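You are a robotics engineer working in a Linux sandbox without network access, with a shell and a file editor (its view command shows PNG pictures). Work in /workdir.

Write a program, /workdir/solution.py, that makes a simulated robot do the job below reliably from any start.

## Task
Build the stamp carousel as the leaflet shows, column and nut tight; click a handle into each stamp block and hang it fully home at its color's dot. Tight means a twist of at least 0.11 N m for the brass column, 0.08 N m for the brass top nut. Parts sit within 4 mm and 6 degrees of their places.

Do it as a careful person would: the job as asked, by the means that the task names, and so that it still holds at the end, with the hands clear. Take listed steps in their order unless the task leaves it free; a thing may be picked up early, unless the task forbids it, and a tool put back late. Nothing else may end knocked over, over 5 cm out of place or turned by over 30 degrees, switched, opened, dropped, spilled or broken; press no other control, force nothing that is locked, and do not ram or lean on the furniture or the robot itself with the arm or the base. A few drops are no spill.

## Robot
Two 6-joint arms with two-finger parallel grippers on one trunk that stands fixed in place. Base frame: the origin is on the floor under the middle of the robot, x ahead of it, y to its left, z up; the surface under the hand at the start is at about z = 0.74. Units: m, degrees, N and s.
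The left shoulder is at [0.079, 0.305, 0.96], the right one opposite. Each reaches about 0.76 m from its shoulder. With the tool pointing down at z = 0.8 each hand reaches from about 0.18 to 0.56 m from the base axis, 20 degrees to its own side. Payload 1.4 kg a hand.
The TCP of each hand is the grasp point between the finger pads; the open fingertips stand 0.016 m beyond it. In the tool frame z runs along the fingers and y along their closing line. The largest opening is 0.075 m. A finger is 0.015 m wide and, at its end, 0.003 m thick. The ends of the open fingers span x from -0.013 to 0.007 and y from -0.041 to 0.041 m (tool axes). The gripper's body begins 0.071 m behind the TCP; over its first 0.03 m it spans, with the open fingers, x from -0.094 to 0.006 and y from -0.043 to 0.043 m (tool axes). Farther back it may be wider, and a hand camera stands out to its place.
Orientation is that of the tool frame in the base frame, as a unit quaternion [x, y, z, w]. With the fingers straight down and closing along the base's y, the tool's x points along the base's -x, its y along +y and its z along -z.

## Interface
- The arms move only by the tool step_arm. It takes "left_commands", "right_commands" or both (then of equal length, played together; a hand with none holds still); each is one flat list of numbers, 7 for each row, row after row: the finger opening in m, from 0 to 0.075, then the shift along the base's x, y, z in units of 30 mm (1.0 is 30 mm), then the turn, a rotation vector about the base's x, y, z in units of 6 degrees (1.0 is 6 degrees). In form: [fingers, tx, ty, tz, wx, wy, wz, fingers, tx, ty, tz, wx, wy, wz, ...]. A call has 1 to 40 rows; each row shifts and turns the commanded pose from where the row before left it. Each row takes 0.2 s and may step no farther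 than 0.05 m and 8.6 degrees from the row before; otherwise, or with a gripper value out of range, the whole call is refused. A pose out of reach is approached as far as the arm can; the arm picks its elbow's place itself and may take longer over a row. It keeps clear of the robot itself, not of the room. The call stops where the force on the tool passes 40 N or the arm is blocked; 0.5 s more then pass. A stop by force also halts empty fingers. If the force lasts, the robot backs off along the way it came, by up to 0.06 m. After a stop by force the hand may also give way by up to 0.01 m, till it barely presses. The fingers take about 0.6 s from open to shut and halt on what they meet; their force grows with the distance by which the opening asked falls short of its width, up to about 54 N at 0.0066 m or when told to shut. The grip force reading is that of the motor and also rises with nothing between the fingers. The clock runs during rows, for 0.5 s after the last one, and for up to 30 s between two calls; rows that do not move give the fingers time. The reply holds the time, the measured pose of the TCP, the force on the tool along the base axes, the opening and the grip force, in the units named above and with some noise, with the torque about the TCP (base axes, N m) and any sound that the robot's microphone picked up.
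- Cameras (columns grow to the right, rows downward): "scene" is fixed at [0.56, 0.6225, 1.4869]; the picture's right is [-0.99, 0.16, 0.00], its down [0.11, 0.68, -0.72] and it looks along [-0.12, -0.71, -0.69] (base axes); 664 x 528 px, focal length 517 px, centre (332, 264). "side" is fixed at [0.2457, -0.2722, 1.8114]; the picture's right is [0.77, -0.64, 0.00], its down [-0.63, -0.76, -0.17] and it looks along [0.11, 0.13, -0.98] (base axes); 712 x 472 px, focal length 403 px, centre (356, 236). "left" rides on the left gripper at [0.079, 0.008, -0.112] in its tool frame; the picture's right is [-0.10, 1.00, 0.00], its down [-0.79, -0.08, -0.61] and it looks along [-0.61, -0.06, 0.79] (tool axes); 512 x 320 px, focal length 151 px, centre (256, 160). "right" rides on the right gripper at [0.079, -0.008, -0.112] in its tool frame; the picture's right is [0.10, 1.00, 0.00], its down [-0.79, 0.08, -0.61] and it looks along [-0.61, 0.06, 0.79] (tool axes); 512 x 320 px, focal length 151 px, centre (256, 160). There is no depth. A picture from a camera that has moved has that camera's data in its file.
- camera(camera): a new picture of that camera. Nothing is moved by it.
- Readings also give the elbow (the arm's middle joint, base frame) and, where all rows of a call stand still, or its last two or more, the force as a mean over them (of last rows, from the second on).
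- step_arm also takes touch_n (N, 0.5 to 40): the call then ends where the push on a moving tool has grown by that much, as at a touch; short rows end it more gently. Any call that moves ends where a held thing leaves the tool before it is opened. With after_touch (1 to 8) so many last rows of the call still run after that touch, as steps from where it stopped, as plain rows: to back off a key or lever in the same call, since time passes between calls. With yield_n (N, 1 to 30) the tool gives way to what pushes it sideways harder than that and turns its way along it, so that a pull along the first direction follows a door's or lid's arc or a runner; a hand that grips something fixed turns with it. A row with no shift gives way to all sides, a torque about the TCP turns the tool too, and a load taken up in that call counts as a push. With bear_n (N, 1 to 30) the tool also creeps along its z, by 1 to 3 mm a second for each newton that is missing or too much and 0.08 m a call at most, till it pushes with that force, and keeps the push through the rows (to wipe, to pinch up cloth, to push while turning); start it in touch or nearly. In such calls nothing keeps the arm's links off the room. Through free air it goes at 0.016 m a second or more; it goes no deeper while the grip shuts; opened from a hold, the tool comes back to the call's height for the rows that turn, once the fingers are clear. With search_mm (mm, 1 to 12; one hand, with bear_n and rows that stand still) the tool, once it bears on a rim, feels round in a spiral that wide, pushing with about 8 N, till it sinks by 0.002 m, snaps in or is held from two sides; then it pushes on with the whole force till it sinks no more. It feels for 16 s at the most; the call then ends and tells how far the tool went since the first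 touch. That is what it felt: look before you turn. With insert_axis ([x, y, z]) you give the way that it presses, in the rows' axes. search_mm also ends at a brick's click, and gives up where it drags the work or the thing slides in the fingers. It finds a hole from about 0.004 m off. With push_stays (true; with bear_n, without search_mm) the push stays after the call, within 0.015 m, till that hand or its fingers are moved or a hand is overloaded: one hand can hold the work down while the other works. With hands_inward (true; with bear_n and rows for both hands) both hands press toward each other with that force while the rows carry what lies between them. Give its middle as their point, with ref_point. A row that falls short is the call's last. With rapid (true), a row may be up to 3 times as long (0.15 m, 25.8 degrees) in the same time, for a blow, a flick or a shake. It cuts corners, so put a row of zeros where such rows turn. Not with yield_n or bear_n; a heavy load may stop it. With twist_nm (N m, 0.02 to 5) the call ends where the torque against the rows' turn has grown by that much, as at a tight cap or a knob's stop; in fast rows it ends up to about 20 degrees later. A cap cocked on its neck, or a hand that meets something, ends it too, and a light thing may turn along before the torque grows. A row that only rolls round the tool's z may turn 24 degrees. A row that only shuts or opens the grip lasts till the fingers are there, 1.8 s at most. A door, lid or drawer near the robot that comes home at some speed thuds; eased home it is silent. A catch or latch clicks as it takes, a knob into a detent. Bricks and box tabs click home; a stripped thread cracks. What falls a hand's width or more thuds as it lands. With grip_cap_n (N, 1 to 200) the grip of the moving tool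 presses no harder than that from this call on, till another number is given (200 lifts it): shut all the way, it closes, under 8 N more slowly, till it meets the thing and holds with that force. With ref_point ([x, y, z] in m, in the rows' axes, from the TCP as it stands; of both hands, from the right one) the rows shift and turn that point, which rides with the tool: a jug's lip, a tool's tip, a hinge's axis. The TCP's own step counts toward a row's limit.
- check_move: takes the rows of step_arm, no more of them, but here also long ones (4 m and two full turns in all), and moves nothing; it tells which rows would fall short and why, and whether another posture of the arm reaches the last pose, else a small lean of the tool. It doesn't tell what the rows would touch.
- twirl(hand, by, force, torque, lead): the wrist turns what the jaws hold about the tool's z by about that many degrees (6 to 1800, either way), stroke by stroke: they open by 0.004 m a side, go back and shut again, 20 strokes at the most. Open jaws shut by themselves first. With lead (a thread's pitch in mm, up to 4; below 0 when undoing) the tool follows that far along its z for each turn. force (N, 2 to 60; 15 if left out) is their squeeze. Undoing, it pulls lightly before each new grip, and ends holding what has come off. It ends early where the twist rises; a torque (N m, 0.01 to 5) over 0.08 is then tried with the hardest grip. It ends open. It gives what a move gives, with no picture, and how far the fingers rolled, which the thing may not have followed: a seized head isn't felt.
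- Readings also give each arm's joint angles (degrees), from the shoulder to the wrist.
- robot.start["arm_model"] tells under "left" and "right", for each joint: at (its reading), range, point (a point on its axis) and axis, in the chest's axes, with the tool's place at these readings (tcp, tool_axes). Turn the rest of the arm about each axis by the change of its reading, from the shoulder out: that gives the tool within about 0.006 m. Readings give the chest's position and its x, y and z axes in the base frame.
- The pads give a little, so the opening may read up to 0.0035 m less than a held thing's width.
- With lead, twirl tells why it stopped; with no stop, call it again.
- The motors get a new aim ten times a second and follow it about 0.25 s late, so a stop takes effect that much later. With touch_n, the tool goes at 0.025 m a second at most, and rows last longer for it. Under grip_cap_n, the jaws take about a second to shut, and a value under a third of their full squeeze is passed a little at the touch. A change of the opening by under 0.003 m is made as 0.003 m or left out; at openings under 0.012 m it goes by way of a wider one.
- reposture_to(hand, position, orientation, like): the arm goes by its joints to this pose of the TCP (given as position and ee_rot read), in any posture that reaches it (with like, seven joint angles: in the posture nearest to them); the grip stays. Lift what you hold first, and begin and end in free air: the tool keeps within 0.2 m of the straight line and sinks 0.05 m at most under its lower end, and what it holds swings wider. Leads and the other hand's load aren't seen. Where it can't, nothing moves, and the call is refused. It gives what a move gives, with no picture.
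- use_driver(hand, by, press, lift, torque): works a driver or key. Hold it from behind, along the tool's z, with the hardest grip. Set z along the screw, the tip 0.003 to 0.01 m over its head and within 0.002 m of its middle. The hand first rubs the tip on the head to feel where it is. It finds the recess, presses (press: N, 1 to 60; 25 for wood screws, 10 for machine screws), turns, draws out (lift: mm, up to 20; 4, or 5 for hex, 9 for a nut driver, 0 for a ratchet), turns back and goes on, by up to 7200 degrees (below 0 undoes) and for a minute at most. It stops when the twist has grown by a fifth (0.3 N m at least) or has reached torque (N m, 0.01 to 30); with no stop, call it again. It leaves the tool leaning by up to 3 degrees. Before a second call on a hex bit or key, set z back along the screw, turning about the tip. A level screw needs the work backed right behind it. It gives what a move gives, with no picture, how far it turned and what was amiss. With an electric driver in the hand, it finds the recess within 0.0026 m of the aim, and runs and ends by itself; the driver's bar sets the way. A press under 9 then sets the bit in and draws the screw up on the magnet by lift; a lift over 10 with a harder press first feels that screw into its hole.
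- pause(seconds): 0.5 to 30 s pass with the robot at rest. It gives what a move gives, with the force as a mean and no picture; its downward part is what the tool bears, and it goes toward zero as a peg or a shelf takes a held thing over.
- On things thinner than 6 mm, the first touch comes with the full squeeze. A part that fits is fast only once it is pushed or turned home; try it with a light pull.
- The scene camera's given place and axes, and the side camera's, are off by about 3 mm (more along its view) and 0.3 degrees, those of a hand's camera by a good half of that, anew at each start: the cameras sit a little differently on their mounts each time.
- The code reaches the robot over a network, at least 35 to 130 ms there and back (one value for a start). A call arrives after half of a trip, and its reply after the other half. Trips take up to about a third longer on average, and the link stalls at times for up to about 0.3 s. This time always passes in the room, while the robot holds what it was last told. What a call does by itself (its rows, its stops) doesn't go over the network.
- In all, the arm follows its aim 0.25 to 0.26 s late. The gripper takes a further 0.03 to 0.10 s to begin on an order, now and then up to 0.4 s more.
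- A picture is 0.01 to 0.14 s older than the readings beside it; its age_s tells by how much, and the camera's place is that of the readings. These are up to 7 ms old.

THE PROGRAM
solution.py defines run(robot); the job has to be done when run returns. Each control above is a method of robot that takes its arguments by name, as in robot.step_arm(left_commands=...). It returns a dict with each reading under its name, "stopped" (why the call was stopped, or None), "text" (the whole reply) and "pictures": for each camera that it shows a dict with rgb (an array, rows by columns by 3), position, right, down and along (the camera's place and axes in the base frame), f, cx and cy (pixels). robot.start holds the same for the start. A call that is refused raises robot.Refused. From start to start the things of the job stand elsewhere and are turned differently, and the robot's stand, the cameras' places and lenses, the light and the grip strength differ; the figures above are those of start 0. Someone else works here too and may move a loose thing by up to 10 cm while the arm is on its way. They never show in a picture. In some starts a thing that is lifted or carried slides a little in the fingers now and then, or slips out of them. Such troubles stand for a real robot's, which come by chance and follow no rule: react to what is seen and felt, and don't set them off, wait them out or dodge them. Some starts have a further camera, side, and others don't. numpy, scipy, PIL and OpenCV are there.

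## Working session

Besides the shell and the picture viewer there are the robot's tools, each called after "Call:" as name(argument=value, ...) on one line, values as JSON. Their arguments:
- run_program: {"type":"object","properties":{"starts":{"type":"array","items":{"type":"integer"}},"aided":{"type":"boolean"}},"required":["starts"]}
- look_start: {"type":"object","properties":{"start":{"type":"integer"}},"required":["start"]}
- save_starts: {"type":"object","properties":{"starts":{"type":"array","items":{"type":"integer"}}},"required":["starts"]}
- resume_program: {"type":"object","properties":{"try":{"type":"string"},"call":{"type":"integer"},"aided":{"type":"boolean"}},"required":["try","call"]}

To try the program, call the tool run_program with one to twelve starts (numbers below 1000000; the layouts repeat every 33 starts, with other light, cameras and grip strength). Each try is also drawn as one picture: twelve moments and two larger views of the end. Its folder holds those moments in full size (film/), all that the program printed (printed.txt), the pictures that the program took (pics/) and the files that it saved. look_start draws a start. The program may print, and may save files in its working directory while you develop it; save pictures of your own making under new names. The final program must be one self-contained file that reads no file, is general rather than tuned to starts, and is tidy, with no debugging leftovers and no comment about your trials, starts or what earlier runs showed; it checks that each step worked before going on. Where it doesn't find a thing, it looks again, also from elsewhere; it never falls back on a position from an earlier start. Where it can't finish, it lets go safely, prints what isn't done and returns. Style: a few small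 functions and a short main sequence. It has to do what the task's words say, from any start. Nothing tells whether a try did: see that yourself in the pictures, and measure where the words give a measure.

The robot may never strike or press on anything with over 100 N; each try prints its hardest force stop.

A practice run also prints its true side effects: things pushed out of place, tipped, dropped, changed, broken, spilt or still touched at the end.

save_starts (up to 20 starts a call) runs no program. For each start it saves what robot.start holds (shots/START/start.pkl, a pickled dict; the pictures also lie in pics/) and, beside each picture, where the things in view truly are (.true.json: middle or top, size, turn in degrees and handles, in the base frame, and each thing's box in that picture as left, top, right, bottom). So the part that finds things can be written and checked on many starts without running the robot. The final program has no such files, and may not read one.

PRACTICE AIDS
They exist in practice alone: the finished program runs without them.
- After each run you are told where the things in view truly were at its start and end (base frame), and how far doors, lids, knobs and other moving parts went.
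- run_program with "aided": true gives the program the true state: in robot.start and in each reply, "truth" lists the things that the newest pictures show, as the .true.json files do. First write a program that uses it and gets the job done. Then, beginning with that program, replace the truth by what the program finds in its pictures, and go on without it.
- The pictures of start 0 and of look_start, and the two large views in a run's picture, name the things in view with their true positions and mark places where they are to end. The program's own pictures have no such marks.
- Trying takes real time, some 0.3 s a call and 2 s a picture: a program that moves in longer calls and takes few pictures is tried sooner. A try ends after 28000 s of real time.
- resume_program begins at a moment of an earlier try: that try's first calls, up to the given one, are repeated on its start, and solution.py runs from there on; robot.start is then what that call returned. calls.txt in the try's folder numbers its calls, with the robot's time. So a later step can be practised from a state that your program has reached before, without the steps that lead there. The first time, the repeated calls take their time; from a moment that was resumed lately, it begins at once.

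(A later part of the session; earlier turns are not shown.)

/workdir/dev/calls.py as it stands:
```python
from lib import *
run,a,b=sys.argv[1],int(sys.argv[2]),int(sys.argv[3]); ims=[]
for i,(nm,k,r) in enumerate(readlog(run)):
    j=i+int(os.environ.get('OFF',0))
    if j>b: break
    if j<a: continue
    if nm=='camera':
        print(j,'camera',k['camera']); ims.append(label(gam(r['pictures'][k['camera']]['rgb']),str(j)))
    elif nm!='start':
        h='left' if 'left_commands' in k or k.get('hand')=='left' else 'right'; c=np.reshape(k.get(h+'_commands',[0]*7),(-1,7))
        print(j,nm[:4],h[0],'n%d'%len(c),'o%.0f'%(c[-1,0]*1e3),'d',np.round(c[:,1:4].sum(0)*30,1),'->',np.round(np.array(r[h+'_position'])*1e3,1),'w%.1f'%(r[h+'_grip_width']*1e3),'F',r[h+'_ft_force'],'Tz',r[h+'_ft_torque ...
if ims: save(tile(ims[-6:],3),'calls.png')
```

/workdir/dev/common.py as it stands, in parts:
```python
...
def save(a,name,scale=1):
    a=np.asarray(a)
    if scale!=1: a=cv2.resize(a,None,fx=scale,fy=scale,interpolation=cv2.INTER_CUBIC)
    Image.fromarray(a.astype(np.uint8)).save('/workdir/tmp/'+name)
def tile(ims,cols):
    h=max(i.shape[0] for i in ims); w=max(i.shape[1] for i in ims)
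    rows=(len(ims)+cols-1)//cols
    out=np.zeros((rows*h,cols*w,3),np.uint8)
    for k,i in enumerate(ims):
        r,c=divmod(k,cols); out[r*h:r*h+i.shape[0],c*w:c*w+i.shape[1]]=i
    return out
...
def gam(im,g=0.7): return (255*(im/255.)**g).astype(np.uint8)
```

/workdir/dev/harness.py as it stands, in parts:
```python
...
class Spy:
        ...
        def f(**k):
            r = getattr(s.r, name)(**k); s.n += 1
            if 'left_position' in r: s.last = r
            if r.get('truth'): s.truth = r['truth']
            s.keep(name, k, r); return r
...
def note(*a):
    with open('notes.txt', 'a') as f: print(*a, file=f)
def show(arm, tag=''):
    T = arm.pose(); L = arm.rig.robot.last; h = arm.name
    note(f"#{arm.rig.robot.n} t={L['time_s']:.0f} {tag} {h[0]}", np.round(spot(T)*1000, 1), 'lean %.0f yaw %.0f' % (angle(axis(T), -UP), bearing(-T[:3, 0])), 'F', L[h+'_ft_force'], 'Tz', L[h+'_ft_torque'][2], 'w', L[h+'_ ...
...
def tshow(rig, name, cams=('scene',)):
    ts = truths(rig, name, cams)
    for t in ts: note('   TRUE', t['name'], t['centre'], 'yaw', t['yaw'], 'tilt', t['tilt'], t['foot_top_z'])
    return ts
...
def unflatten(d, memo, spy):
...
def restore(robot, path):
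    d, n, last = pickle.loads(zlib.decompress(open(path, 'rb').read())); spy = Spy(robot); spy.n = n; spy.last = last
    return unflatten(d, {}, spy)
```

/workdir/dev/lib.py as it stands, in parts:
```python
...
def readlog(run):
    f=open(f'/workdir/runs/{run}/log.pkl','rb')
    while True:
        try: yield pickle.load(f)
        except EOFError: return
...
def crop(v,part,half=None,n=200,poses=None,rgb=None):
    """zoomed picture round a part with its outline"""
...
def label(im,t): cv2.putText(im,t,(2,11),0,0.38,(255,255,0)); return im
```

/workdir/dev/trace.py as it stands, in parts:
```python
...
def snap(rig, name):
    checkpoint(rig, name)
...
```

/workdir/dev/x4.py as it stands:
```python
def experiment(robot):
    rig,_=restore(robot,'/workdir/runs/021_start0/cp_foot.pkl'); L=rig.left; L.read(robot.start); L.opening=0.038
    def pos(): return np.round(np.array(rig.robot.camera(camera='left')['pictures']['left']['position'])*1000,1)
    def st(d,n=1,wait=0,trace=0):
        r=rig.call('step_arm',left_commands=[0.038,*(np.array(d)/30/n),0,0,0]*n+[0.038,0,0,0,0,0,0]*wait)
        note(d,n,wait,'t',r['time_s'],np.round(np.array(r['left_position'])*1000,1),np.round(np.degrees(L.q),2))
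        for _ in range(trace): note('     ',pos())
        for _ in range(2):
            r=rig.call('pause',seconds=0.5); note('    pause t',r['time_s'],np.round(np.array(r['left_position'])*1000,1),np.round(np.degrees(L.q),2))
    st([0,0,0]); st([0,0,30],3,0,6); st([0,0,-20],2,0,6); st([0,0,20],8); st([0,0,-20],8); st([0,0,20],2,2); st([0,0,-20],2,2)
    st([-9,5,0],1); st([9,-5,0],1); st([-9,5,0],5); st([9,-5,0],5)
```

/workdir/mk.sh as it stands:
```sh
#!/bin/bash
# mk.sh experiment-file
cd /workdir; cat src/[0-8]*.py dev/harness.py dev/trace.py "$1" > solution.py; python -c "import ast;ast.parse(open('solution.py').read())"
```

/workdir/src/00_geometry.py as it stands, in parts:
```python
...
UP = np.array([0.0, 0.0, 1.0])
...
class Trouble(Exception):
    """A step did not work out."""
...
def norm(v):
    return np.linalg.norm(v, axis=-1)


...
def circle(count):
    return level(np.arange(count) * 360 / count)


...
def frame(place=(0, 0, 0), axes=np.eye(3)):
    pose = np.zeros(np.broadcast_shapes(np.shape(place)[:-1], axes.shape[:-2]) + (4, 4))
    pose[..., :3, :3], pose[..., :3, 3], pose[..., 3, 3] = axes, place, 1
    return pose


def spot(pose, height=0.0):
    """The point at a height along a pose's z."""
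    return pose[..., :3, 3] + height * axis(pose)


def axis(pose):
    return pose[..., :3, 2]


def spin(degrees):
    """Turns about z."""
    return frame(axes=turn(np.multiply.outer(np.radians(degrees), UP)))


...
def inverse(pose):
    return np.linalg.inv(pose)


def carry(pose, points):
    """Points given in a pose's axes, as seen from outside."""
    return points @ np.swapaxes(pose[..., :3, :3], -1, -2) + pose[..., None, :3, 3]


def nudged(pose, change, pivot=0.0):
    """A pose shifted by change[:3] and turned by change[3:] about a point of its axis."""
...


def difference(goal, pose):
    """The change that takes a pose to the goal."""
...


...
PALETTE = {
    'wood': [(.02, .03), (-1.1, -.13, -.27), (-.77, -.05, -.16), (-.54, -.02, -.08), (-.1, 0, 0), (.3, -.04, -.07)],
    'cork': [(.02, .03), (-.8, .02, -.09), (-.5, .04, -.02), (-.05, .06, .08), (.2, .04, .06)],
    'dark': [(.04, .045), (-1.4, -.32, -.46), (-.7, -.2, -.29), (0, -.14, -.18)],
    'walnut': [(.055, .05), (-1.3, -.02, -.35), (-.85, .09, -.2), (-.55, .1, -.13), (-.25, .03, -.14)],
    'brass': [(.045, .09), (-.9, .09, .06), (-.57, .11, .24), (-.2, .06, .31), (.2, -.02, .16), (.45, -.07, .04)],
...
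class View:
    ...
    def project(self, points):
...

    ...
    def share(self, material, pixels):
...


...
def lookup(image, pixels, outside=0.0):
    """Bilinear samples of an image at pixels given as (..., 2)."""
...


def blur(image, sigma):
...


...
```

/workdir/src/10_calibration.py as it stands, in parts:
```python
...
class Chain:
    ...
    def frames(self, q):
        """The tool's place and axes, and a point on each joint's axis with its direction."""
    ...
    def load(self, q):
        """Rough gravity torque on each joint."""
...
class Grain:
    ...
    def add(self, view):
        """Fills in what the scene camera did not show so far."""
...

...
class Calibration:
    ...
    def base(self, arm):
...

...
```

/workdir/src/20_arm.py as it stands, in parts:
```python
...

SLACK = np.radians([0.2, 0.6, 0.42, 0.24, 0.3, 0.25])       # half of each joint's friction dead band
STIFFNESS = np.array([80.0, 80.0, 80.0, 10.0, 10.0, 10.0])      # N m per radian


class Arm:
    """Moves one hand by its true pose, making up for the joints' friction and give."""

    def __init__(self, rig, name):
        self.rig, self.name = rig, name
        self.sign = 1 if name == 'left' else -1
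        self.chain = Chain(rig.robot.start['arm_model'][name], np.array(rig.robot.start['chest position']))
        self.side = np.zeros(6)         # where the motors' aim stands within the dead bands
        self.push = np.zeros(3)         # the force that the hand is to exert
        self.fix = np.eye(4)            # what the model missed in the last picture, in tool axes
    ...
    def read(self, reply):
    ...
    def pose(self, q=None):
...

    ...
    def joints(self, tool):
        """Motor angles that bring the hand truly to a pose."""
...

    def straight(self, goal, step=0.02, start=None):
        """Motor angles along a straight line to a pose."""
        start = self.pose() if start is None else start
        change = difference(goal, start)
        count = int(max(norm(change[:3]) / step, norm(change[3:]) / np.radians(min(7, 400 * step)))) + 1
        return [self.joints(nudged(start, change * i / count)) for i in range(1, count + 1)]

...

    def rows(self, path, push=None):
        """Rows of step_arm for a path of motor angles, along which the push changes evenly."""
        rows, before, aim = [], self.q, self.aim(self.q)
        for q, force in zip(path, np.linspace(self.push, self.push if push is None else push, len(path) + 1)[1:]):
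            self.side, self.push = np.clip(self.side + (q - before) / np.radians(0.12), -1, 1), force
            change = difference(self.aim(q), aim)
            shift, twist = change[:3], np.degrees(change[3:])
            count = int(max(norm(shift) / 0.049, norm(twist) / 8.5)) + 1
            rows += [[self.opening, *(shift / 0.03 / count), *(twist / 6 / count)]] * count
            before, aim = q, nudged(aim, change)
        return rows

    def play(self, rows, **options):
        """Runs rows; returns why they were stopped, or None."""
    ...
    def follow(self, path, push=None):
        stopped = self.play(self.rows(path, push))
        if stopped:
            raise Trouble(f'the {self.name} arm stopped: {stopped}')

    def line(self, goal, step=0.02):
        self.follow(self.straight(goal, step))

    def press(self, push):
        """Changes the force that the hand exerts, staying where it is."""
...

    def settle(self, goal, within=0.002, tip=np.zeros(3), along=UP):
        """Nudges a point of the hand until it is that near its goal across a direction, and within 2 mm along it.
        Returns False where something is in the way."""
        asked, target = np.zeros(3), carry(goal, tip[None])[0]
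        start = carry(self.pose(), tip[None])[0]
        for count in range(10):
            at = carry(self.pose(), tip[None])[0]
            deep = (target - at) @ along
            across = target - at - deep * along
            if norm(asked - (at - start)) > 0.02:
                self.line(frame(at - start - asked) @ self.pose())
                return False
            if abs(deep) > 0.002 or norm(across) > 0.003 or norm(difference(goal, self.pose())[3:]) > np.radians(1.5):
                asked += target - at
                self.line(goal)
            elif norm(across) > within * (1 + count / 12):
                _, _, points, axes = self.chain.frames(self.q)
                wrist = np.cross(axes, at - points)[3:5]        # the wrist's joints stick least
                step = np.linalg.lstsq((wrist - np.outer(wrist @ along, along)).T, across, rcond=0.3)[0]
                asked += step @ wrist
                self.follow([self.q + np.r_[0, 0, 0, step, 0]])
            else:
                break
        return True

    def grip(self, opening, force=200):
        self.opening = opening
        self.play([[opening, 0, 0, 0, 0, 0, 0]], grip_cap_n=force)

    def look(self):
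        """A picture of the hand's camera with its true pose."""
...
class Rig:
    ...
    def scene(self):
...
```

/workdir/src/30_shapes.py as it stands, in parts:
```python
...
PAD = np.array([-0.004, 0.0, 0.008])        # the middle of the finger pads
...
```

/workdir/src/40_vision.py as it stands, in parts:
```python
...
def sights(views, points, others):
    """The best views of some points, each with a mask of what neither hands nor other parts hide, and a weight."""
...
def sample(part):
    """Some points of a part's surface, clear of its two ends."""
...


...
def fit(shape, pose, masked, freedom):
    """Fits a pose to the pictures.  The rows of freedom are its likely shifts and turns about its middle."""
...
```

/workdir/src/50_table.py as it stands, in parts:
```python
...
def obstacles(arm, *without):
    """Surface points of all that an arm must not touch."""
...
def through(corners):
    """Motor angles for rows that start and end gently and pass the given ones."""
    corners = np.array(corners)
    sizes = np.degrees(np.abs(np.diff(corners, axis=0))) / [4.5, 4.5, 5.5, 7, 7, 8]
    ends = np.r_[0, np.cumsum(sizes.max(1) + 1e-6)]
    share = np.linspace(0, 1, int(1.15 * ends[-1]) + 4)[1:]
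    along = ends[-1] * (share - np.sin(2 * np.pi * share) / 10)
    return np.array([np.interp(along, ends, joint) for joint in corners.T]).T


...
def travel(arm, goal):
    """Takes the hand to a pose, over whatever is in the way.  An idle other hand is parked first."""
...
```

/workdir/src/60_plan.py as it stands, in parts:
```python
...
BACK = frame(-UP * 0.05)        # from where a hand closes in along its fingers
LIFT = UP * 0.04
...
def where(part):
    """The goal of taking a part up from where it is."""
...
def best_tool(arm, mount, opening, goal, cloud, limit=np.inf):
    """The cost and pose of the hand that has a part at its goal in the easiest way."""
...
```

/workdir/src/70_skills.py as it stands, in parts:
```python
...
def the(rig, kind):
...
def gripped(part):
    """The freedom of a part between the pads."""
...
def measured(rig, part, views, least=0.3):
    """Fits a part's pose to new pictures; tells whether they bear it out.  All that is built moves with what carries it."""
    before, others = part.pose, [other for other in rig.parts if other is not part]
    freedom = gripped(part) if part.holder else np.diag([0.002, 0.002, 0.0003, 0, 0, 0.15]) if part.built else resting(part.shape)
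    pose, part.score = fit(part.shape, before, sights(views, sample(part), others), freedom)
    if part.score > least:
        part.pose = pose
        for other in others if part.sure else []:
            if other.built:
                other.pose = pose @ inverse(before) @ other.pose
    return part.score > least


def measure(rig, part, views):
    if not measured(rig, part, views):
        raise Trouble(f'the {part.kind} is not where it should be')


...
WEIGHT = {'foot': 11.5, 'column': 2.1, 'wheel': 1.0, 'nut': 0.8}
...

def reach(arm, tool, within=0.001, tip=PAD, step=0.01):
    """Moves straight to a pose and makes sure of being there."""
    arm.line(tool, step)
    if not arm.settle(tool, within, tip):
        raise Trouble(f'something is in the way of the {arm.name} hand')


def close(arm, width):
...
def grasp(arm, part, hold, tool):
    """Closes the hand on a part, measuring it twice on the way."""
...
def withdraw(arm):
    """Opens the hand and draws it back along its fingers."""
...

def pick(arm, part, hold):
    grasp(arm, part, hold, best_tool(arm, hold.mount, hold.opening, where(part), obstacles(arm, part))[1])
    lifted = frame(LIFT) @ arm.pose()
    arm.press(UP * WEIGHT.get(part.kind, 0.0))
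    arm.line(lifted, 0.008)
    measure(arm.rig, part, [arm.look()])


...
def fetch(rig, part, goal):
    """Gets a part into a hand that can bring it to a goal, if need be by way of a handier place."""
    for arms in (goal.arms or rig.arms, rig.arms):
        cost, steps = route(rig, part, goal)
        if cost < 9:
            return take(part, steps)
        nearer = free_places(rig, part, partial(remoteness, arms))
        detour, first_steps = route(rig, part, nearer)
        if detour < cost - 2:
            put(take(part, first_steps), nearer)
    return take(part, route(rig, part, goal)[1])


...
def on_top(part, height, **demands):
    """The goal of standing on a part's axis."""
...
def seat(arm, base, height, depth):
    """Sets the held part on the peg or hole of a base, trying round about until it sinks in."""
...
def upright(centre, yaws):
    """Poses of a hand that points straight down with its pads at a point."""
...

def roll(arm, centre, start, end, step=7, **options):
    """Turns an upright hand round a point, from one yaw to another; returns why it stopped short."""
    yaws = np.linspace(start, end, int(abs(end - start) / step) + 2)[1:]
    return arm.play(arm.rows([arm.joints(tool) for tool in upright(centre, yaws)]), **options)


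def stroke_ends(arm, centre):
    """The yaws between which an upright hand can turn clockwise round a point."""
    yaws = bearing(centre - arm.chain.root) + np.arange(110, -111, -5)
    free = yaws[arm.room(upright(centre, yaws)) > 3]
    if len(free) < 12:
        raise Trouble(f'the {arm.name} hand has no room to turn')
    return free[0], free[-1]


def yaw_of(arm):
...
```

View /workdir/tmp/calls.png

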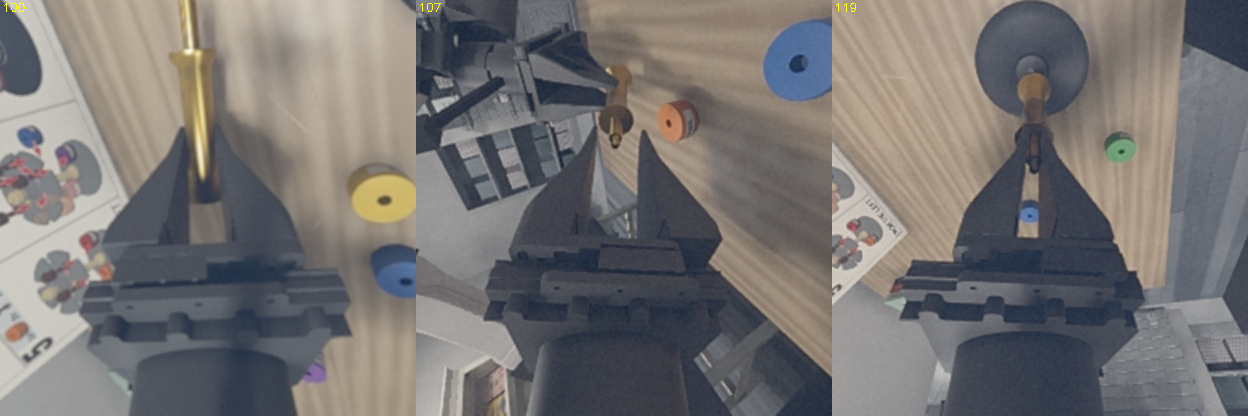

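```bash
cd /workdir; cat >> dev/lib.py <<'E'
def replay(run,cp,upto,off=0):
    """rig from a checkpoint, with the readings of a later call; returns rig and that call's log entries"""
    d,n,last=pickle.loads(zlib.decompress(open(f'/workdir/runs/{cp}','rb').read()))
    class R:
        Refused=Exception
        def camera(s,camera): return s.next
    r=R(); r.start=last; r.n=n; r.last=last; r.truth=None
    rig,_=unflatten(d,{},r); out={}
    for i,(nm,k,x) in enumerate(readlog(run)):
        j=i+off
        if j<=n: continue
        if j>upto: break
        if nm=='camera':
            r.next=x; r.truth=x.get('truth'); v=rig.scene() if k['camera']=='scene' else getattr(rig,k['camera']).look(); v.rgb=x['pictures'][k['camera']]['rgb']; out[j]=v
        else:
            r.last=x
            for a in rig.arms: a.read(x)
    return rig,out
E
cat > dev/v12.py <<'E'
from lib import *
rig,V=replay('021_start0','021_start0/cp_held.pkl',119); v=V[119]; c=the(rig,'column'); f=the(rig,'foot')
lit=v.tones[v.wood>0]; lit=np.median(lit[lit[:,2]>=np.median(lit[:,2])],0)
for s in range(0,100,8):
    u=v.project(spot(c.pose,s/1000)); print(s,u.round(0),(lookup(blur(v.tones,0.6),u[None])[0]-lit).round(2),{m:round(float(v.share(m,u[None])[0]),2) for m in PALETTE if v.share(m,u[None])[0]>0.1})
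M=sights([v],sample(c),[p for p in rig.parts if p is not c]); ims=[crop(v,c,0.06,300)]
for k in range(3):
    p,sc=fit(c.shape,c.pose,M,gripped(c)); print(sc,(spot(p)-spot(c.pose))*1000,(spot(p,.099)-spot(c.pose,.099))*1000)
ims.append(crop(v,c,0.06,300,[(p,(0,255,0))])); ims.append(crop(v,c,0.06,300,rgb=np.dstack([v.shares['brass'],np.uint8(M[0][1]*100),v.shares['dark']])))
print(spot(c.pose),axis(c.pose),[t for t in rig.robot.truth if 'column' in t['name'] or 'foot' in t['name']],spot(f.pose))
save(tile(ims,3),'calls.png')
E
python dev/v12.py
```

```text
0 [254. 116.] [ 0.14  0.17 -0.69] {'brass': 0.96}
8 [254. 118.] [ 0.15  0.14 -0.73] {'brass': 0.96}
16 [254. 120.] [ 0.13  0.06 -0.74] {'brass': 0.93}
24 [254. 122.] [ 0.09 -0.08 -0.93] {'cork': 0.17, 'walnut': 0.12, 'brass': 0.67}
32 [254. 125.] [ 0.07 -0.17 -0.98] {'walnut': 0.82}
40 [254. 127.] [ 0.07 -0.18 -0.97] {'walnut': 0.89}
48 [254. 130.] [ 0.03 -0.2  -0.95] {'walnut': 0.93}
56 [254. 133.] [ 0.   -0.24 -1.03] {'walnut': 0.96}
64 [254. 137.] [-0.01 -0.26 -1.07] {'walnut': 0.98}
72 [254. 140.] [-0.15 -0.38 -1.21] {'wood': 0.3, 'dark': 0.31, 'walnut': 0.33}
80 [254. 144.] [-0.12 -0.4  -1.28] {'walnut': 0.84}
88 [254. 148.] [-0.04 -0.32 -1.17] {'walnut': 0.98}
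96 [254. 152.] [ 0.02 -0.22 -1.  ] {'walnut': 0.92}
0.2892588343506159 [-2.011  1.298  0.394] [-0.703  2.706  0.387]
0.2863431119499982 [-1.773  0.935  0.571] [-0.301  2.725  0.556]
0.28732804275268203 [-1.822  1.053  0.547] [-0.42   2.755  0.534]
[ 0.408 -0.105  0.799] [-0.016  0.006  1.   ] [{'name': 'carousel foot', 'centre': [0.408, -0.101, 0.755], 'size': [0.124, 0.124, 0.03], 'yaw': 90.0, 'tilt': 0, 'foot_top_z': [0.74, 0.77]}, {'name': 'brass column', 'centre': [0.406, -0.096, 0.856], 'size': [0.03, 0.03, 0.117], 'yaw': 0.0, 'tilt': 1, 'foot_top_z': [0.797, 0.915]}] [ 0.407 -0.106  0.74 ]
```

```bash
cd /workdir; cp -r src old/src_$(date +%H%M); python - <<'E'
import re
p='src/20_arm.py'; s=open(p).read()
s=s.replace('''SLACK = np.radians([0.2, 0.6, 0.42, 0.24, 0.3, 0.25])       # half of each joint's friction dead band
''','''SLACK = np.radians([[0.2, 0.25, 0.42, 0.24, 0.35, 0.3], [0, 0.04, 0, 0, 0, 0]])     # half dead band, and more per N m
''')
s=s.replace('''class Arm:
''','''def eased(count):
    """Shares of a way for rows that start and end gently."""
    share = np.linspace(0, 1, count + 1)[1:]
    return share - np.sin(2 * np.pi * share) / 10


class Arm:
''')
a=s.index('    def straight('); b=s.index('    def rows(')
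s=s[:a]+'''    def straight(self, goal, step=0.02):
        """Motor angles along a straight line to a pose."""
        start, turns = self.pose(), np.degrees(np.abs(self.joints(goal) - self.q)) / [2, 1.5, 2, 3, 4, 5]
        change = difference(goal, start)
        return [self.joints(nudged(start, change * share)) for share in eased(int(max(norm(change[:3]) / step, *turns)) + 2)]

    def slack(self, q):
        return SLACK[0] + SLACK[1] * np.abs(self.chain.load(q))

    def aim(self, q):
        """The commanded pose that holds the arm at q against friction and the push."""
        p, _, points, axes = self.chain.frames(q)
        return self.chain.pose(q + self.side * self.slack(q) + np.cross(axes, p - points) @ self.push / STIFFNESS)

'''+s[b:]
s=s.replace('''            raise Trouble(f'the {self.name} arm stopped: {stopped}')
''','''            raise Trouble(f'the {self.name} arm stopped: {stopped}')
        self.side = np.clip(self.side + (path[-1] - self.q) / self.slack(self.q), -1, 1)
''')
a=s.index('    def settle('); b=s.index('    def grip(')
s=s[:a]+'''    def settle(self, goal, within, tip, along):
        """Nudges a point of the hand until it is that near its goal across a direction, and within 2 mm along it.
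        Returns False where something is in the way."""
        asked, target = np.zeros(3), carry(goal, tip[None])[0]
        start = carry(self.pose(), tip[None])[0]
        for count in range(10):
            at = carry(self.pose(), tip[None])[0]
            if norm(asked - (at - start)) > 0.025:
                self.line(frame(at - start - asked) @ self.pose())
                return False
            _, _, points, axes = self.chain.frames(self.q)
            moves, miss, across = np.cross(axes, at - points), target - at, np.eye(3) - np.outer(along, along)
            if norm(miss) > 0.006 or norm(difference(goal, self.pose())[3:]) > np.radians(2.5 + count / 4):
                asked += miss
                self.line(goal, 0.005)
                continue
            if abs(miss @ along) > 0.002 * (1 + count / 8):
                steps = [np.linalg.pinv(moves.T * np.isin(range(6), (big, 3, 4)), 0.1) @ miss for big in (1, 2)]
                step = min(steps, key=lambda step: norm(step @ moves - miss) + 0.05 * norm(step))
            elif norm(across @ miss) > within * (1 + count / 8):
                step = np.linalg.pinv(across @ moves.T * np.isin(range(6), (3, 4)), 0.3) @ miss     # the wrist sticks least
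            else:
                break
            asked += step @ moves
            self.follow([self.q + step / 2, self.q + step])
        return True

'''+s[b:]
open(p,'w').write(s)

p='src/50_table.py'; s=open(p).read()
s=s.replace('''    share = np.linspace(0, 1, int(1.15 * ends[-1]) + 4)[1:]
    along = ends[-1] * (share - np.sin(2 * np.pi * share) / 10)
''','''    along = ends[-1] * eased(int(1.15 * ends[-1]) + 3)
''')
open(p,'w').write(s)

p='src/70_skills.py'; s=open(p).read()
s=s.replace('''def reach(arm, tool, within=0.001, tip=PAD, step=0.01):
    """Moves straight to a pose and makes sure of being there."""
    arm.line(tool, step)
    if not arm.settle(tool, within, tip):
''','''def reach(arm, tool, within=0.001, tip=PAD, step=0.01):
    """Moves straight to a pose and makes sure that the pads, or the tip of an upright load, are there."""
    arm.line(tool, step)
    if not arm.settle(tool, within, tip, axis(tool) if tip is PAD else UP):
''')
s=s.replace('''    if not measured(rig, part, views):
        raise''','''    if not measured(rig, part, views, 0.15 if part.holder or part.built else 0.3):
        raise''')
s=s.replace('''    """Gets a part into a hand that can bring it to a goal, if need be by way of a handier place."""
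''','''    """Gets a part into a hand that can bring it to a goal, if need be by way of a handier place."""
    arm = part.holder
    if arm and best_tool(arm, part.mount, arm.hold.opening, goal, obstacles(arm))[0] < 3:
        return lift(arm)
    if arm:
        withdraw(arm)
''')
s=s.replace('''def pick(arm, part, hold):
    grasp(arm, part, hold, best_tool(arm, hold.mount, hold.opening, where(part), obstacles(arm, part))[1])
    lifted = frame(LIFT) @ arm.pose()
    arm.press(UP * WEIGHT.get(part.kind, 0.0))
    arm.line(lifted, 0.008)
    measure(arm.rig, part, [arm.look()])
''','''def lift(arm):
    lifted = frame(LIFT) @ arm.pose()
    arm.press(UP * WEIGHT.get(arm.load.kind, 0.0))
    arm.line(lifted, 0.008)
    measure(arm.rig, arm.load, [arm.look()])
    return arm


def pick(arm, part, hold):
    grasp(arm, part, hold, best_tool(arm, hold.mount, hold.opening, where(part), obstacles(arm, part))[1])
    lift(arm)
''')
a=s.index('def roll(arm'); b=s.index('def stroke_ends')
s=s[:a]+'''def roll(arm, start, centre, degrees, step=7, **options):
    """Turns the hand from a pose round the vertical through a point; returns why it stopped short."""
    turns = spin(degrees * eased(int(abs(degrees) / step) + 2))
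    return arm.play(arm.rows([arm.joints(tool) for tool in frame(centre) @ turns @ frame(-centre) @ start]), **options)


'''+s[b:]
s+='''

def tighten(arm, part, base, home, grip, twist):
    """Screws a seated part down to its home height on a base, gripping it at a height, until it resists that twist."""
    rig, centre = arm.rig, spot(base.pose, home + grip)
    first, last = stroke_ends(arm, centre)
    if arm.load:
        roll(arm, arm.pose(), centre, min(last - yaw_of(arm), 0))
        withdraw(arm)
    part.pose, part.built, arm.opening = frame(spot(base.pose, home + 0.004)), True, 0.05
    travel(arm, upright(centre, first) @ frame(spot(BACK) * 0.7))
    measure(rig, the(rig, 'foot'), [arm.look()])
    turned = tight = 0
    for _ in range(18):
        centre = spot(base.pose, home + grip + 0.005 * max(1 - turned / 1440, 0))
        start = upright(centre, first)
        reach(arm, start, 0.0015)
        close(arm, 0.0255)
        stopped = roll(arm, start, centre, -30 if tight else last - first, 1.5 if tight else 6, twist_nm=twist)
        show(arm, 'stroke %d %d' % (turned, tight))
        arm.grip(0.05)
        turned, tight = turned + first - yaw_of(arm), tight + 1 if stopped else 0
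        if tight == 2:
            break
        roll(arm, upright(centre, yaw_of(arm)), centre, first - yaw_of(arm))
    arm.line(arm.pose() @ BACK, 0.01)
    part.pose = frame(spot(base.pose, home))
    if tight < 2:
        raise Trouble(f'the {part.kind} does not get tight')
    part.sure = True
'''
open(p,'w').write(s)
E
cat > dev/x6.py <<'E'
def experiment(robot):
    rig,_=restore(robot,'/workdir/runs/021_start0/cp_held.pkl'); L=rig.builder; foot=the(rig,'foot'); column=the(rig,'column')
    seat(L,foot,0.03,0.0035); show(L,'seated'); tshow(rig,'column'); snap(rig,'seated')
    tighten(L,column,foot,0.02,0.083,0.15); tshow(rig,'column'); tshow(rig,'foot'); snap(rig,'column')
    wheel=the(rig,'wheel'); A=fetch(rig,wheel,on_top(column,0.117,tilt=35)); snap(rig,'wheelheld')
    seat(A,column,0.117,0.005); show(A,'seated'); tshow(rig,'wheel'); snap(rig,'wheelseated')
E
./mk.sh dev/x6.py
```

```text
(no output)
```

Call:
resume_program(try="021_start0", call=116, aided=true)

```text
start 0: the program ran to its end; ended at 446 s after 112 calls; force stops 0; side effects: wj carousel wheel is still touched; picture: runs/024_start0/film.png
truly, at the start (base frame, m): carousel foot middle [0.411, -0.119, 0.755], turned 92.0 degrees; slotted wheel middle [0.576, -0.345, 0.751], turned -180.0 degrees; red stamp block middle [0.566, 0.105, 0.75], turned -48.0 degrees; orange stamp block middle [0.419, 0.223, 0.75], turned -15.0 degrees; yellow stamp block middle [0.485, 0.044, 0.75], turned -45.0 degrees; green stamp block middle [0.326, 0.028, 0.75], turned -67.0 degrees; blue stamp block middle [0.478, 0.119, 0.75], turned -121.0 degrees; purple stamp block middle [0.573, 0.261, 0.75], turned -67.0 degrees; brass column middle [0.581, -0.061, 0.754],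 turned -106.0 degrees; brass top nut middle [0.39, -0.495, 0.752], turned 110.0 degrees; stamp handle middle [0.279, -0.242, 0.752], turned 129.0 degrees; stamp handle middle [0.354, -0.36, 0.774], turned -90.0 degrees; stamp handle middle [0.265, -0.362, 0.752], turned -156.0 degrees; stamp handle middle [0.366, -0.22, 0.752], turned 129.0 degrees; stamp handle middle [0.41, -0.36, 0.774], turned -90.0 degrees; stamp handle middle [0.41, -0.415, 0.774], turned -90.0 degrees
truly, at the end (base frame, m): carousel foot middle [0.407, -0.102, 0.755], turned 82.0 degrees; slotted wheel middle [0.406, -0.104, 0.879], turned -150.0 degrees; red stamp block middle [0.566, 0.105, 0.75], turned -48.0 degrees; orange stamp block middle [0.419, 0.223, 0.75], turned -15.0 degrees; yellow stamp block middle [0.485, 0.044, 0.75], turned -45.0 degrees; green stamp block middle [0.326, 0.028, 0.75], turned -67.0 degrees; blue stamp block middle [0.478, 0.119, 0.75], turned -121.0 degrees; purple stamp block middle [0.573, 0.261, 0.75], turned -67.0 degrees; brass column middle [0.407, -0.102, 0.819], turned -9.0 degrees; brass top nut middle [0.39, -0.495, 0.752], turned 110.0 degrees; stamp handle middle [0.279, -0.242, 0.752], turned 129.0 degrees; stamp handle middle [0.265, -0.362, 0.752], turned -156.0 degrees; stamp handle middle [0.366, -0.22, 0.752], turned 129.0 degrees; stamp handle middle [0.41, -0.36, 0.774], turned -90.0 degrees; stamp handle middle [0.41, -0.415, 0.774], turned -90.0 degrees; handle rack middle [0.382, -0.36, 0.747], turned -90.0 degrees
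```

```bash
cd /workdir; cat runs/024_start0/notes.txt | cut -c1-220
```

```text
#116 t=191 seat R foot
  #119 meas column sc 0.36 d[-1.9 -0.5 -1.2] r1.6 in hand [-5.6 1.3 6.3] a[-0.02 -0.01 -1.  ] true-[-0.3 -6.8 0.5] tilt 1.8/2 
  #119 meas foot sc 0.92 d[-0.4 -1.4 -0.1] r0.2 at [406.9 -107.8 739.9] true-[-1.1 -6.8 -0.1] tilt 0.0/0 
  #121 meas column sc 0.15 d[0.2 0.9 -0.8] r1.2 in hand [-5.3 1.4 7.1] a[-0.   -0.01 -1.  ] true-[-0.8 -6.5 -0.3] tilt 0.6/0 
  #121 meas foot sc 0.92 d[-0.0 -0.2 -0.0] r0.2 at [406.9 -108.0 739.9] true-[-1.1 -7.0 -0.1] tilt 0.0/0 
#142 t=229 seated r [ 405.7 -111.5  870.4] lean 0 yaw 68 F [2.1, 0.0, 2.4] Tz 0.0 w 0.0084  
   TRUE brass column [0.408, -0.101, 0.824] yaw -2.0 tilt 0 [0.765, 0.882]
CHECKPOINT seated call 143
  #150 meas foot sc 0.93 d[0.1 -1.3 -0.0] r0.1 at [406.9 -109.3 739.9] true-[-1.1 -8.3 -0.1] tilt 0.0/0 
#156 t=270 stroke 0 0 r [ 406.8 -105.5  853.7] lean 0 yaw -81 F [0.9, 1.2, -1.2] Tz 0.05 w 0.0247  
#163 t=294 stroke 220 0 r [ 406.6 -105.6  853.3] lean 1 yaw -81 F [3.0, 1.4, 0.2] Tz 0.04 w 0.025  
#170 t=318 stroke 439 0 r [ 406.8 -105.2  853.1] lean 1 yaw -81 F [2.5, 2.2, -0.4] Tz -0.01 w 0.0247  
#178 t=348 stroke 660 0 r [ 406.5 -105.   852.4] lean 1 yaw -81 F [1.1, 0.6, -0.1] Tz -0.01 w 0.0247  
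#185 t=372 stroke 880 0 r [ 406.3 -104.3  850.9] lean 1 yaw -81 F [1.6, 0.8, 1.1] Tz 0.05 w 0.025  
#191 t=395 stroke 1100 0 r [ 403.5 -105.9  851.1] lean 0 yaw -56 F [-1.3, -0.8, -0.7] Tz -0.06 w 0.0247 stopped in row 40 (right hand): the torque grew by 
#197 t=409 stroke 1294 1 r [ 409.7 -111.8  850.9] lean 0 yaw 138 F [0.1, -0.1, -0.1] Tz -0.03 w 0.025 stopped in row 4 (right hand): the torque grew by  
   TRUE brass column [0.407, -0.102, 0.819] yaw -9.0 tilt 0 [0.76, 0.877]
   TRUE carousel foot [0.407, -0.102, 0.755] yaw 82.0 tilt 0 [0.74, 0.77]
CHECKPOINT column call 201
  #201 t=412 route wheel cost 1.9 R s15 tilt20 at[-4.0 8.0] o46 c1.3 (0.2s)
#201 t=412 pick R wheel
  #203 meas wheel sc 0.80 d[-0.1 1.2 -0.1] r0.3 at [576.1 -353.7 741.2] true-[0.2 -8.8 1.2] tilt 0.5/0 
  #205 meas wheel sc 0.76 d[0.1 1.9 -0.0] r0.1 at [576.2 -351.9 741.2] true-[0.3 -6.9 1.2] tilt 0.5/0 
  #214 meas wheel sc 0.72 d[-0.1 2.2 0.3] r0.6 in hand [-4.4 2.1 10.6] a[-0.32 -0.01 -0.95] true-[0.4 -6.5 1.3] tilt 2.3/2 
CHECKPOINT wheelheld call 214
#214 t=430 seat R column
  #216 meas wheel sc 0.64 d[0.8 0.4 0.0] r0.5 in hand [-5.1 2.1 10.9] a[-0.32 -0.   -0.95] true-[-0.4 -5.3 1.8] tilt 0.1/0 
  #219 meas wheel sc 0.66 d[0.2 -0.1 0.1] r0.3 in hand [-5.3 1.9 10.8] a[-0.32 -0.   -0.95] true-[0.0 -5.4 1.5] tilt 0.3/0 
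#227 t=446 seated r [ 399.2 -115.5  892.9] lean 18 yaw 27 F [-1.8, -0.9, 1.3] Tz -0.02 w 0.0266  
   TRUE slotted wheel [0.406, -0.104, 0.879] yaw -150.0 tilt 0 [0.868, 0.891]
CHECKPOINT wheelseated call 228
```

```bash
cd /workdir; OFF=116 python dev/calls.py 024_start0 119 143 | cut -c1-150; cat > dev/v13.py <<'E'
from lib import *
for cp in ('021_start0/cp_survey.pkl','021_start0/cp_held.pkl','024_start0/cp_wheelheld.pkl'):
    rig,_=replay('021_start0',cp,0); C=rig.calibration
    for a in rig.arms:
        s=C.state[C.SLOTS[a.name]]; d=np.sqrt(np.diag(C.covariance))[C.SLOTS[a.name]]
        print(a.name,'off',np.degrees(s[:6]).round(2),'flex',np.degrees(s[6:12]).round(2),'mount',(s[12:15]*1e3).round(1),(d[12:15]*1e3).round(1),np.degrees(s[15:18]).round(2),'base',(s[18:]*1e3).round(1))
E
python dev/v13.py
```

```text
119 camera right
120 step r n4 o0 d [ -0.6  -5.  -13.4] -> [ 404.2 -106.1  880.2] w8.2 F [2.1, 1.6, -1.8] Tz -0.03 t205 
121 camera right
122 step r n2 o0 d [ 0.2  1.5 -7.3] -> [ 405.1 -105.4  879.6] w8.2 F [-2.3, -1.7, -2.7] Tz -0.03 t207 
123 step r n2 o0 d [-3.5 -0.4 -7.2] -> [ 404.  -105.4  875.2] w8.2 F [0.6, -0.1, -0.8] Tz 0.03 t208 
124 step r n4 o0 d [ 0.1 -0.3 -5.8] -> [ 403.6 -105.6  872.2] w8.2 F [0.8, 0.4, 2.2] Tz -0.04 t209 
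125 step r n3 o0 d [ -2.2   0.1 -11. ] -> [ 403.3 -105.4  871.4] w8.2 F [-1.4, -1.3, 5.3] Tz -0.01 t210 
126 step r n3 o0 d [ 2.1 -0.1 11. ] -> [ 403.3 -105.7  872.3] w8.2 F [-1.5, 0.4, 0.6] Tz -0.03 t211 
127 step r n3 o0 d [ 3.2  2.  17.9] -> [ 404.5 -106.   878.2] w8.2 F [-0.5, 0.1, -3.5] Tz 0.01 t212 
128 step r n2 o0 d [ -0.2   0.4 -11.8] -> [ 406.4 -105.1  874.9] w8.2 F [-2.4, -1.3, -2.3] Tz 0.01 t214 
129 step r n2 o0 d [-1.5 -0.2  0.1] -> [ 405.4 -104.3  874. ] w8.2 F [-1.0, 0.7, -2.1] Tz 0.01 t214 
130 step r n2 o0 d [ 0.9 -2.2  0.3] -> [ 405.4 -105.9  873.2] w8.2 F [-0.2, -0.7, -0.7] Tz 0.03 t215 
131 step r n2 o0 d [0.2 2.1 9.1] -> [ 403.7 -105.6  874.6] w8.2 F [-0.7, -1.1, -2.2] Tz 0.03 t216 
132 step r n2 o0 d [ 2.5  0.8 -0.2] -> [ 405.7 -105.   874.8] w8.2 F [0.1, 0.9, -1.7] Tz 0.0 t217 
133 step r n3 o0 d [ -2.8  -2.8 -11.9] -> [ 406.  -105.4  872.4] w8.2 F [2.2, 2.0, 1.3] Tz 0.03 t218 
134 step r n3 o0 d [ -2.2   0.1 -11.1] -> [ 405.8 -105.9  871.6] w8.2 F [-0.9, 0.8, 5.8] Tz -0.05 t220 
135 step r n3 o0 d [ 2.3 -0.1 11.1] -> [ 405.3 -105.1  872.5] w8.2 F [1.4, 1.1, -0.1] Tz 0.02 t221 
136 step r n3 o0 d [ 2.6  1.6 16.2] -> [ 404.4 -106.   875.2] w8.2 F [-0.1, 0.7, -1.8] Tz 0.02 t222 
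137 step r n2 o0 d [-1.3  1.9 -5.1] -> [ 404.8 -104.1  877.4] w8.2 F [-1.2, -1.0, -1.3] Tz 0.01 t223 
138 step r n2 o0 d [-1.4  0.6 -0. ] -> [ 404.8 -102.9  878.2] w8.2 F [1.3, 1.1, -1.5] Tz 0.0 t224 
139 step r n2 o0 d [-0.1 -1.8 -3.7] -> [ 404.5 -104.5  877.5] w8.2 F [-1.9, -2.0, -1.4] Tz -0.01 t225 
140 step r n2 o0 d [-0.3  1.6 -0.2] -> [ 404.6 -104.1  877.3] w8.2 F [0.4, 0.8, -2.1] Tz -0.01 t226 
141 step r n5 o0 d [-0.5 -0.9 -7.4] -> [ 405.4 -103.4  873.3] w8.2 F [-0.1, -0.1, -1.6] Tz -0.02 t228 
142 step r n3 o0 d [ -2.2   0.  -11.1] -> [ 403.6 -103.4  867.3] w8.4 F [2.1, 0.0, 2.4] Tz 0.0 t229 
143 camera scene
left off [-0.38 -0.27  1.2   5.5  -0.98  1.28] flex [ 0.    0.05 -0.03  0.43  1.01  0.1 ] mount [-1.  -1.1  0.4] [0.9 0.9 1.1] [ 0.15 -0.04  0.05] base [29.2 -2.3 -3.4]
right off [ 0.11 -1.08  1.01 -0.5   2.17 -3.11] flex [ 0.    0.05 -0.04  0.44  0.98  0.1 ] mount [ 1.9  0.8 -0.9] [0.9 0.9 1.1] [-0.15  0.09 -0.06] base [-1.3  0.9  3.3]
left off [ 0.07 -0.05 -0.27  6.62 -1.05  1.56] flex [0.   0.06 0.07 0.51 0.7  0.1 ] mount [-2.   1.8  2.4] [0.5 0.5 0.8] [ 0.19 -0.47 -0.08] base [27.9 -0.6 -3. ]
right off [ 0.43 -1.32  0.62  0.46  2.4  -2.81] flex [ 0.    0.07 -0.07  0.47  0.99  0.1 ] mount [ 2.  -0.  -1.9] [0.4 0.6 0.8] [-0.18 -0.12 -0.03] base [ 0.2 -1.7 -1.3]
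left off [ 0.07 -0.05 -0.27  6.62 -1.05  1.56] flex [0.   0.06 0.07 0.51 0.7  0.1 ] mount [-2.   1.8  2.4] [0.5 0.5 0.8] [ 0.19 -0.47 -0.08] base [27.9 -0.6 -3. ]
right off [ 0.54 -1.36  0.29  0.87  2.46 -2.73] flex [ 0.    0.06 -0.09  0.48  0.97  0.1 ] mount [ 1.9 -0.3 -1.8] [0.3 0.5 0.7] [-0.27 -0.   -0.02] base [ 0.  -2.9 -3. ]
```

```bash
cd /workdir; cat > dev/v14.py <<'E'
from lib import *
rig,V=replay('021_start0','021_start0/cp_foot.pkl',41); ims=[]
def ov(v,arm):
    T=arm.pose(); c=v.project(spot(T)); n=420; s=7
    M=np.array([[s,0,n/2-s*c[0]],[0,s,n/2-s*c[1]]]); im=cv2.warpAffine(gam(v.rgb),M,(n,n),flags=cv2.INTER_CUBIC)
    for side in (1,-1):
        P=np.array([[-12,0,17.5],[4,0,17.5],[5,0,-2],[5,0,-25],[5,9,-2],[4,3,17.5]])/1000+[0,arm.width/2,0]
        for x in v.project(carry(T,P*[1,side,1]))@M[:,:2].T+M[:,2]: cv2.circle(im,tuple(np.int32(x)),2,(0,255,0),-1)
    return im
for j in (92,100,107,119):
    rig,V=replay('021_start0','021_start0/cp_foot.pkl',j); ims.append(label(ov(V[j],rig.left if j<101 else rig.right),str(j)))
save(tile(ims,4),'calls.png')
E
python dev/v14.py
```

```text
(no output)
```

View /workdir/tmp/calls.png

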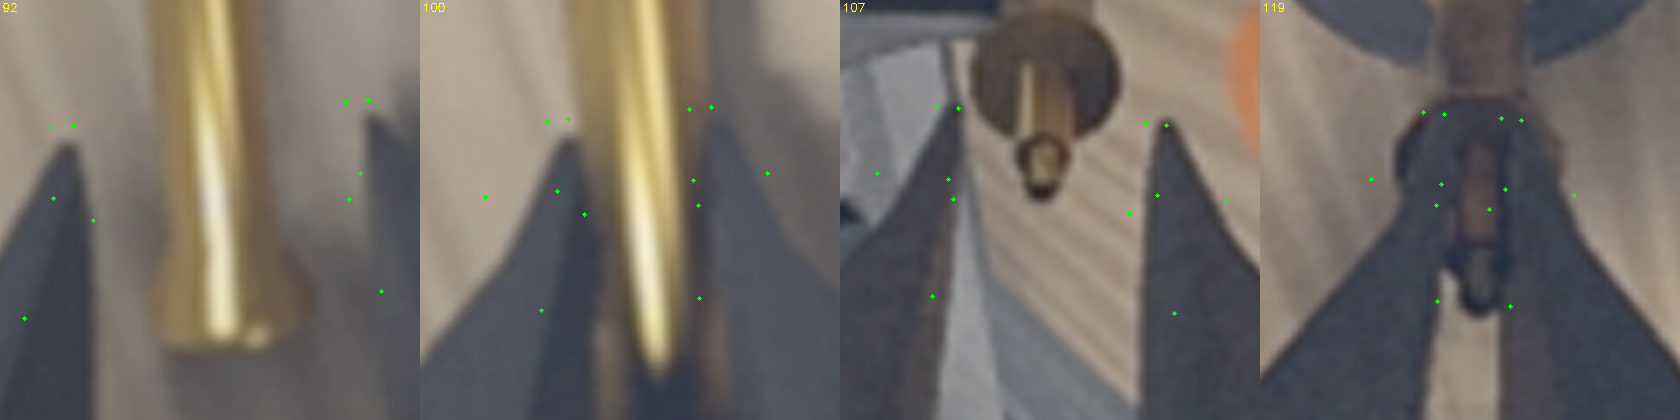

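```bash
cd /workdir; cat > dev/v15.py <<'E'
from lib import *
ims=[]
for j in (119,121):
    rig,V=replay('024_start0','021_start0/cp_held.pkl',j,116); v=V[j]; c=the(rig,'column'); f=the(rig,'foot')
    for broad in (0,1):
        if broad: v.shares['brass']=cv2.add(v.shares['brass'],v.shares['walnut'])
        M=sights([v],sample(c),[p for p in rig.parts if p is not c])
        for k in range(3):
            p,sc=fit(c.shape,c.pose,M,gripped(c)); m=inverse(c.holder.pose())@p; print(j,broad,'%.2f'%sc,spot(m)*1000,spot(m,.099)*1000)
        ims.append(crop(v,c,0.035,300,[(p,(0,255,0))]))
for j in (216,219):
    rig,V=replay('024_start0','024_start0/cp_wheelheld.pkl',j,116); v=V[j]; c=the(rig,'wheel'); ims.append(crop(v,c,0.1,300,[(c.pose,(0,255,0))]))
save(tile(ims,3),'calls.png')
E
python dev/v15.py; OFF=116 python dev/calls.py 024_start0 220 228 | cut -c1-150
```

```text
119 0 0.36 [ -3.284   1.875 105.291] [-5.573  1.307  6.319]
119 0 0.36 [ -3.094   1.762 105.351] [-5.545  1.072  6.384]
119 0 0.36 [ -2.855   1.977 105.021] [-5.982  1.277  6.073]
119 1 0.52 [ -2.468   2.251 104.457] [-6.193  1.491  5.53 ]
119 1 0.53 [ -2.429   2.21  104.435] [-6.118  1.487  5.506]
119 1 0.52 [ -2.467   2.348 104.381] [-6.201  1.51   5.455]
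121 0 0.15 [ -5.201   1.651 105.286] [-4.647  0.998  6.289]
121 0 0.15 [ -4.845   1.75  104.98 ] [-4.785  1.171  5.982]
121 0 0.15 [ -5.341   1.294 105.484] [-4.863  0.924  6.486]
121 1 0.56 [ -3.906   1.761 106.214] [-4.161  1.088  7.217]
121 1 0.57 [ -3.997   1.885 106.409] [-4.068  1.291  7.411]
121 1 0.56 [ -3.919   1.751 106.296] [-4.127  1.08   7.298]
220 step r n2 o0 d [ 0.4  0.  -6.4] -> [ 399.3 -106.   902.1] w26.6 F [-1.1, 0.4, -1.4] Tz -0.03 t438 
221 step r n2 o0 d [2.2 0.  0.2] -> [ 401.8 -105.7  901.3] w26.6 F [0.6, -0.3, -0.7] Tz -0.03 t439 
222 step r n2 o0 d [-0.4  1.3  3.2] -> [ 400.6 -104.4  900.6] w26.6 F [-0.4, 0.2, -1.8] Tz -0.04 t440 
223 step r n2 o0 d [ 1.5 -2.6 -0.1] -> [ 402.  -107.   899.9] w26.6 F [-0.2, 1.1, -1.3] Tz -0.01 t441 
224 step r n2 o0 d [-1.8  3.   0.2] -> [ 400.8 -104.6  899.6] w26.6 F [-0.2, 0.5, -0.8] Tz 0.0 t442 
225 step r n2 o0 d [ 0.9 -2.2 -0.2] -> [ 401.2 -105.8  899.4] w26.6 F [-1.0, -0.4, -0.5] Tz -0.03 t443 
226 step r n3 o0 d [ -1.3   0.7 -10.4] -> [ 400.9 -105.9  895.1] w26.6 F [0.3, 0.7, -0.7] Tz 0.0 t444 
227 step r n3 o0 d [ -8.7  -5.5 -12.4] -> [ 399.9 -106.1  890.3] w26.6 F [-1.8, -0.9, 1.3] Tz -0.02 t446 
228 camera scene
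```

View /workdir/tmp/calls.png

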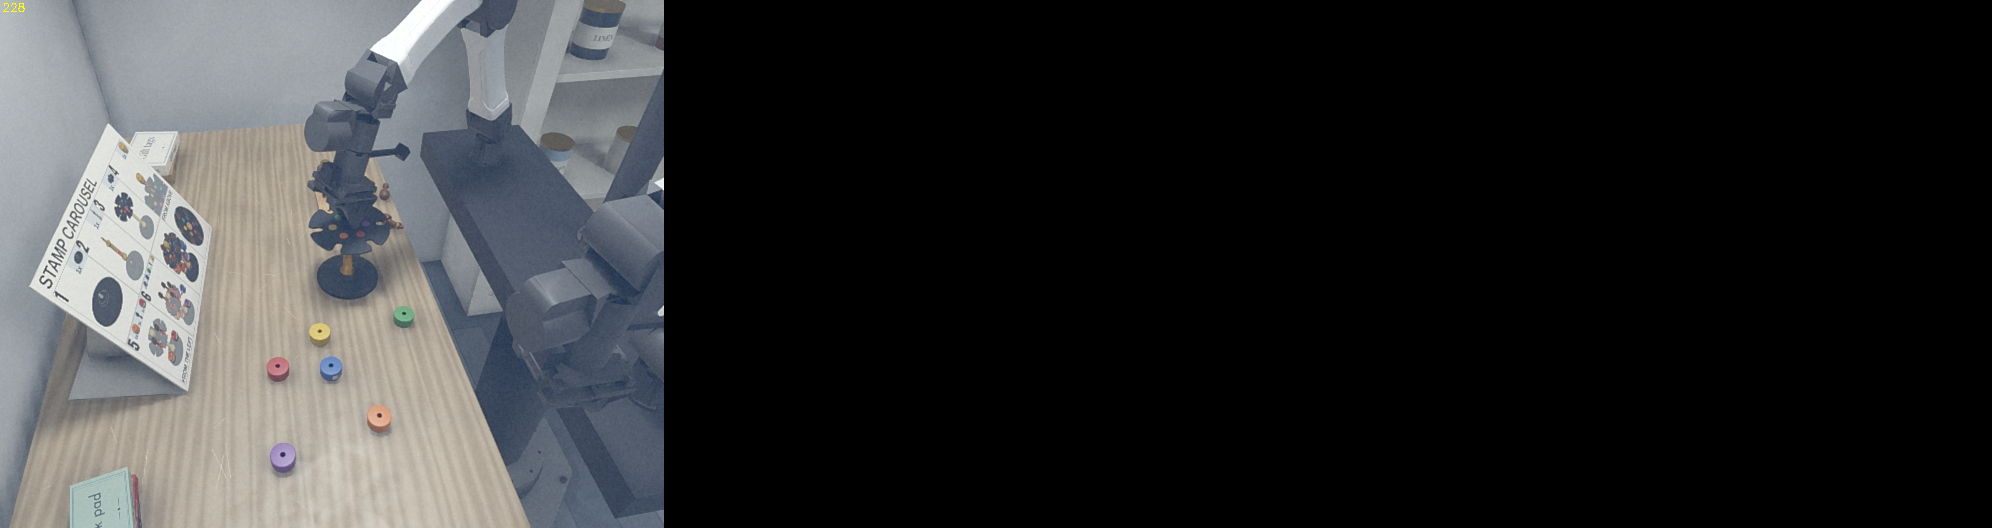

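```bash
cd /workdir; python - <<'E'
p='src/70_skills.py'; s=open(p).read()
s=s.replace('''    before, others = part.pose, [other for other in rig.parts if other is not part]
''','''    before, others = part.pose, [other for other in rig.parts if other is not part]
    for view in views if part.holder and part.shape.material == 'brass' else []:
        view.shares['brass'] = cv2.add(view.shares['brass'], view.shares['walnut'])     # it mirrors the hand's shade
''')
open(p,'w').write(s)
E
cat > dev/x7.py <<'E'
def experiment(robot):
    rig,_=restore(robot,'/workdir/runs/024_start0/cp_wheelseated.pkl'); L=rig.builder; foot=the(rig,'foot'); column=the(rig,'column'); wheel=the(rig,'wheel'); A=wheel.holder
    for k in range(5):
        A.line(frame(-UP*0.006)@A.pose(),0.002); show(A,'down'); note(spot(wheel.pose))
        if spot(wheel.pose)[2]<0.846: break
    tshow(rig,'wheel'); withdraw(A); tshow(rig,'wheel'); wheel.built=True; measure(rig,wheel,[A.look()]); wheel.sure=True; snap(rig,'wheel')
    nut=the(rig,'nut'); fetch(rig,nut,on_top(column,0.117,arms=[L],tilt=0)); snap(rig,'nutheld')
    seat(L,column,0.117,0.002); show(L,'seated'); tshow(rig,'nut'); snap(rig,'nutseated')
    tighten(L,nut,column,0.108,0.0125,0.13); tshow(rig,'nut'); tshow(rig,'foot'); tshow(rig,'wheel'); snap(rig,'nut')
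E
./mk.sh dev/x7.py
```

```text
(no output)
```

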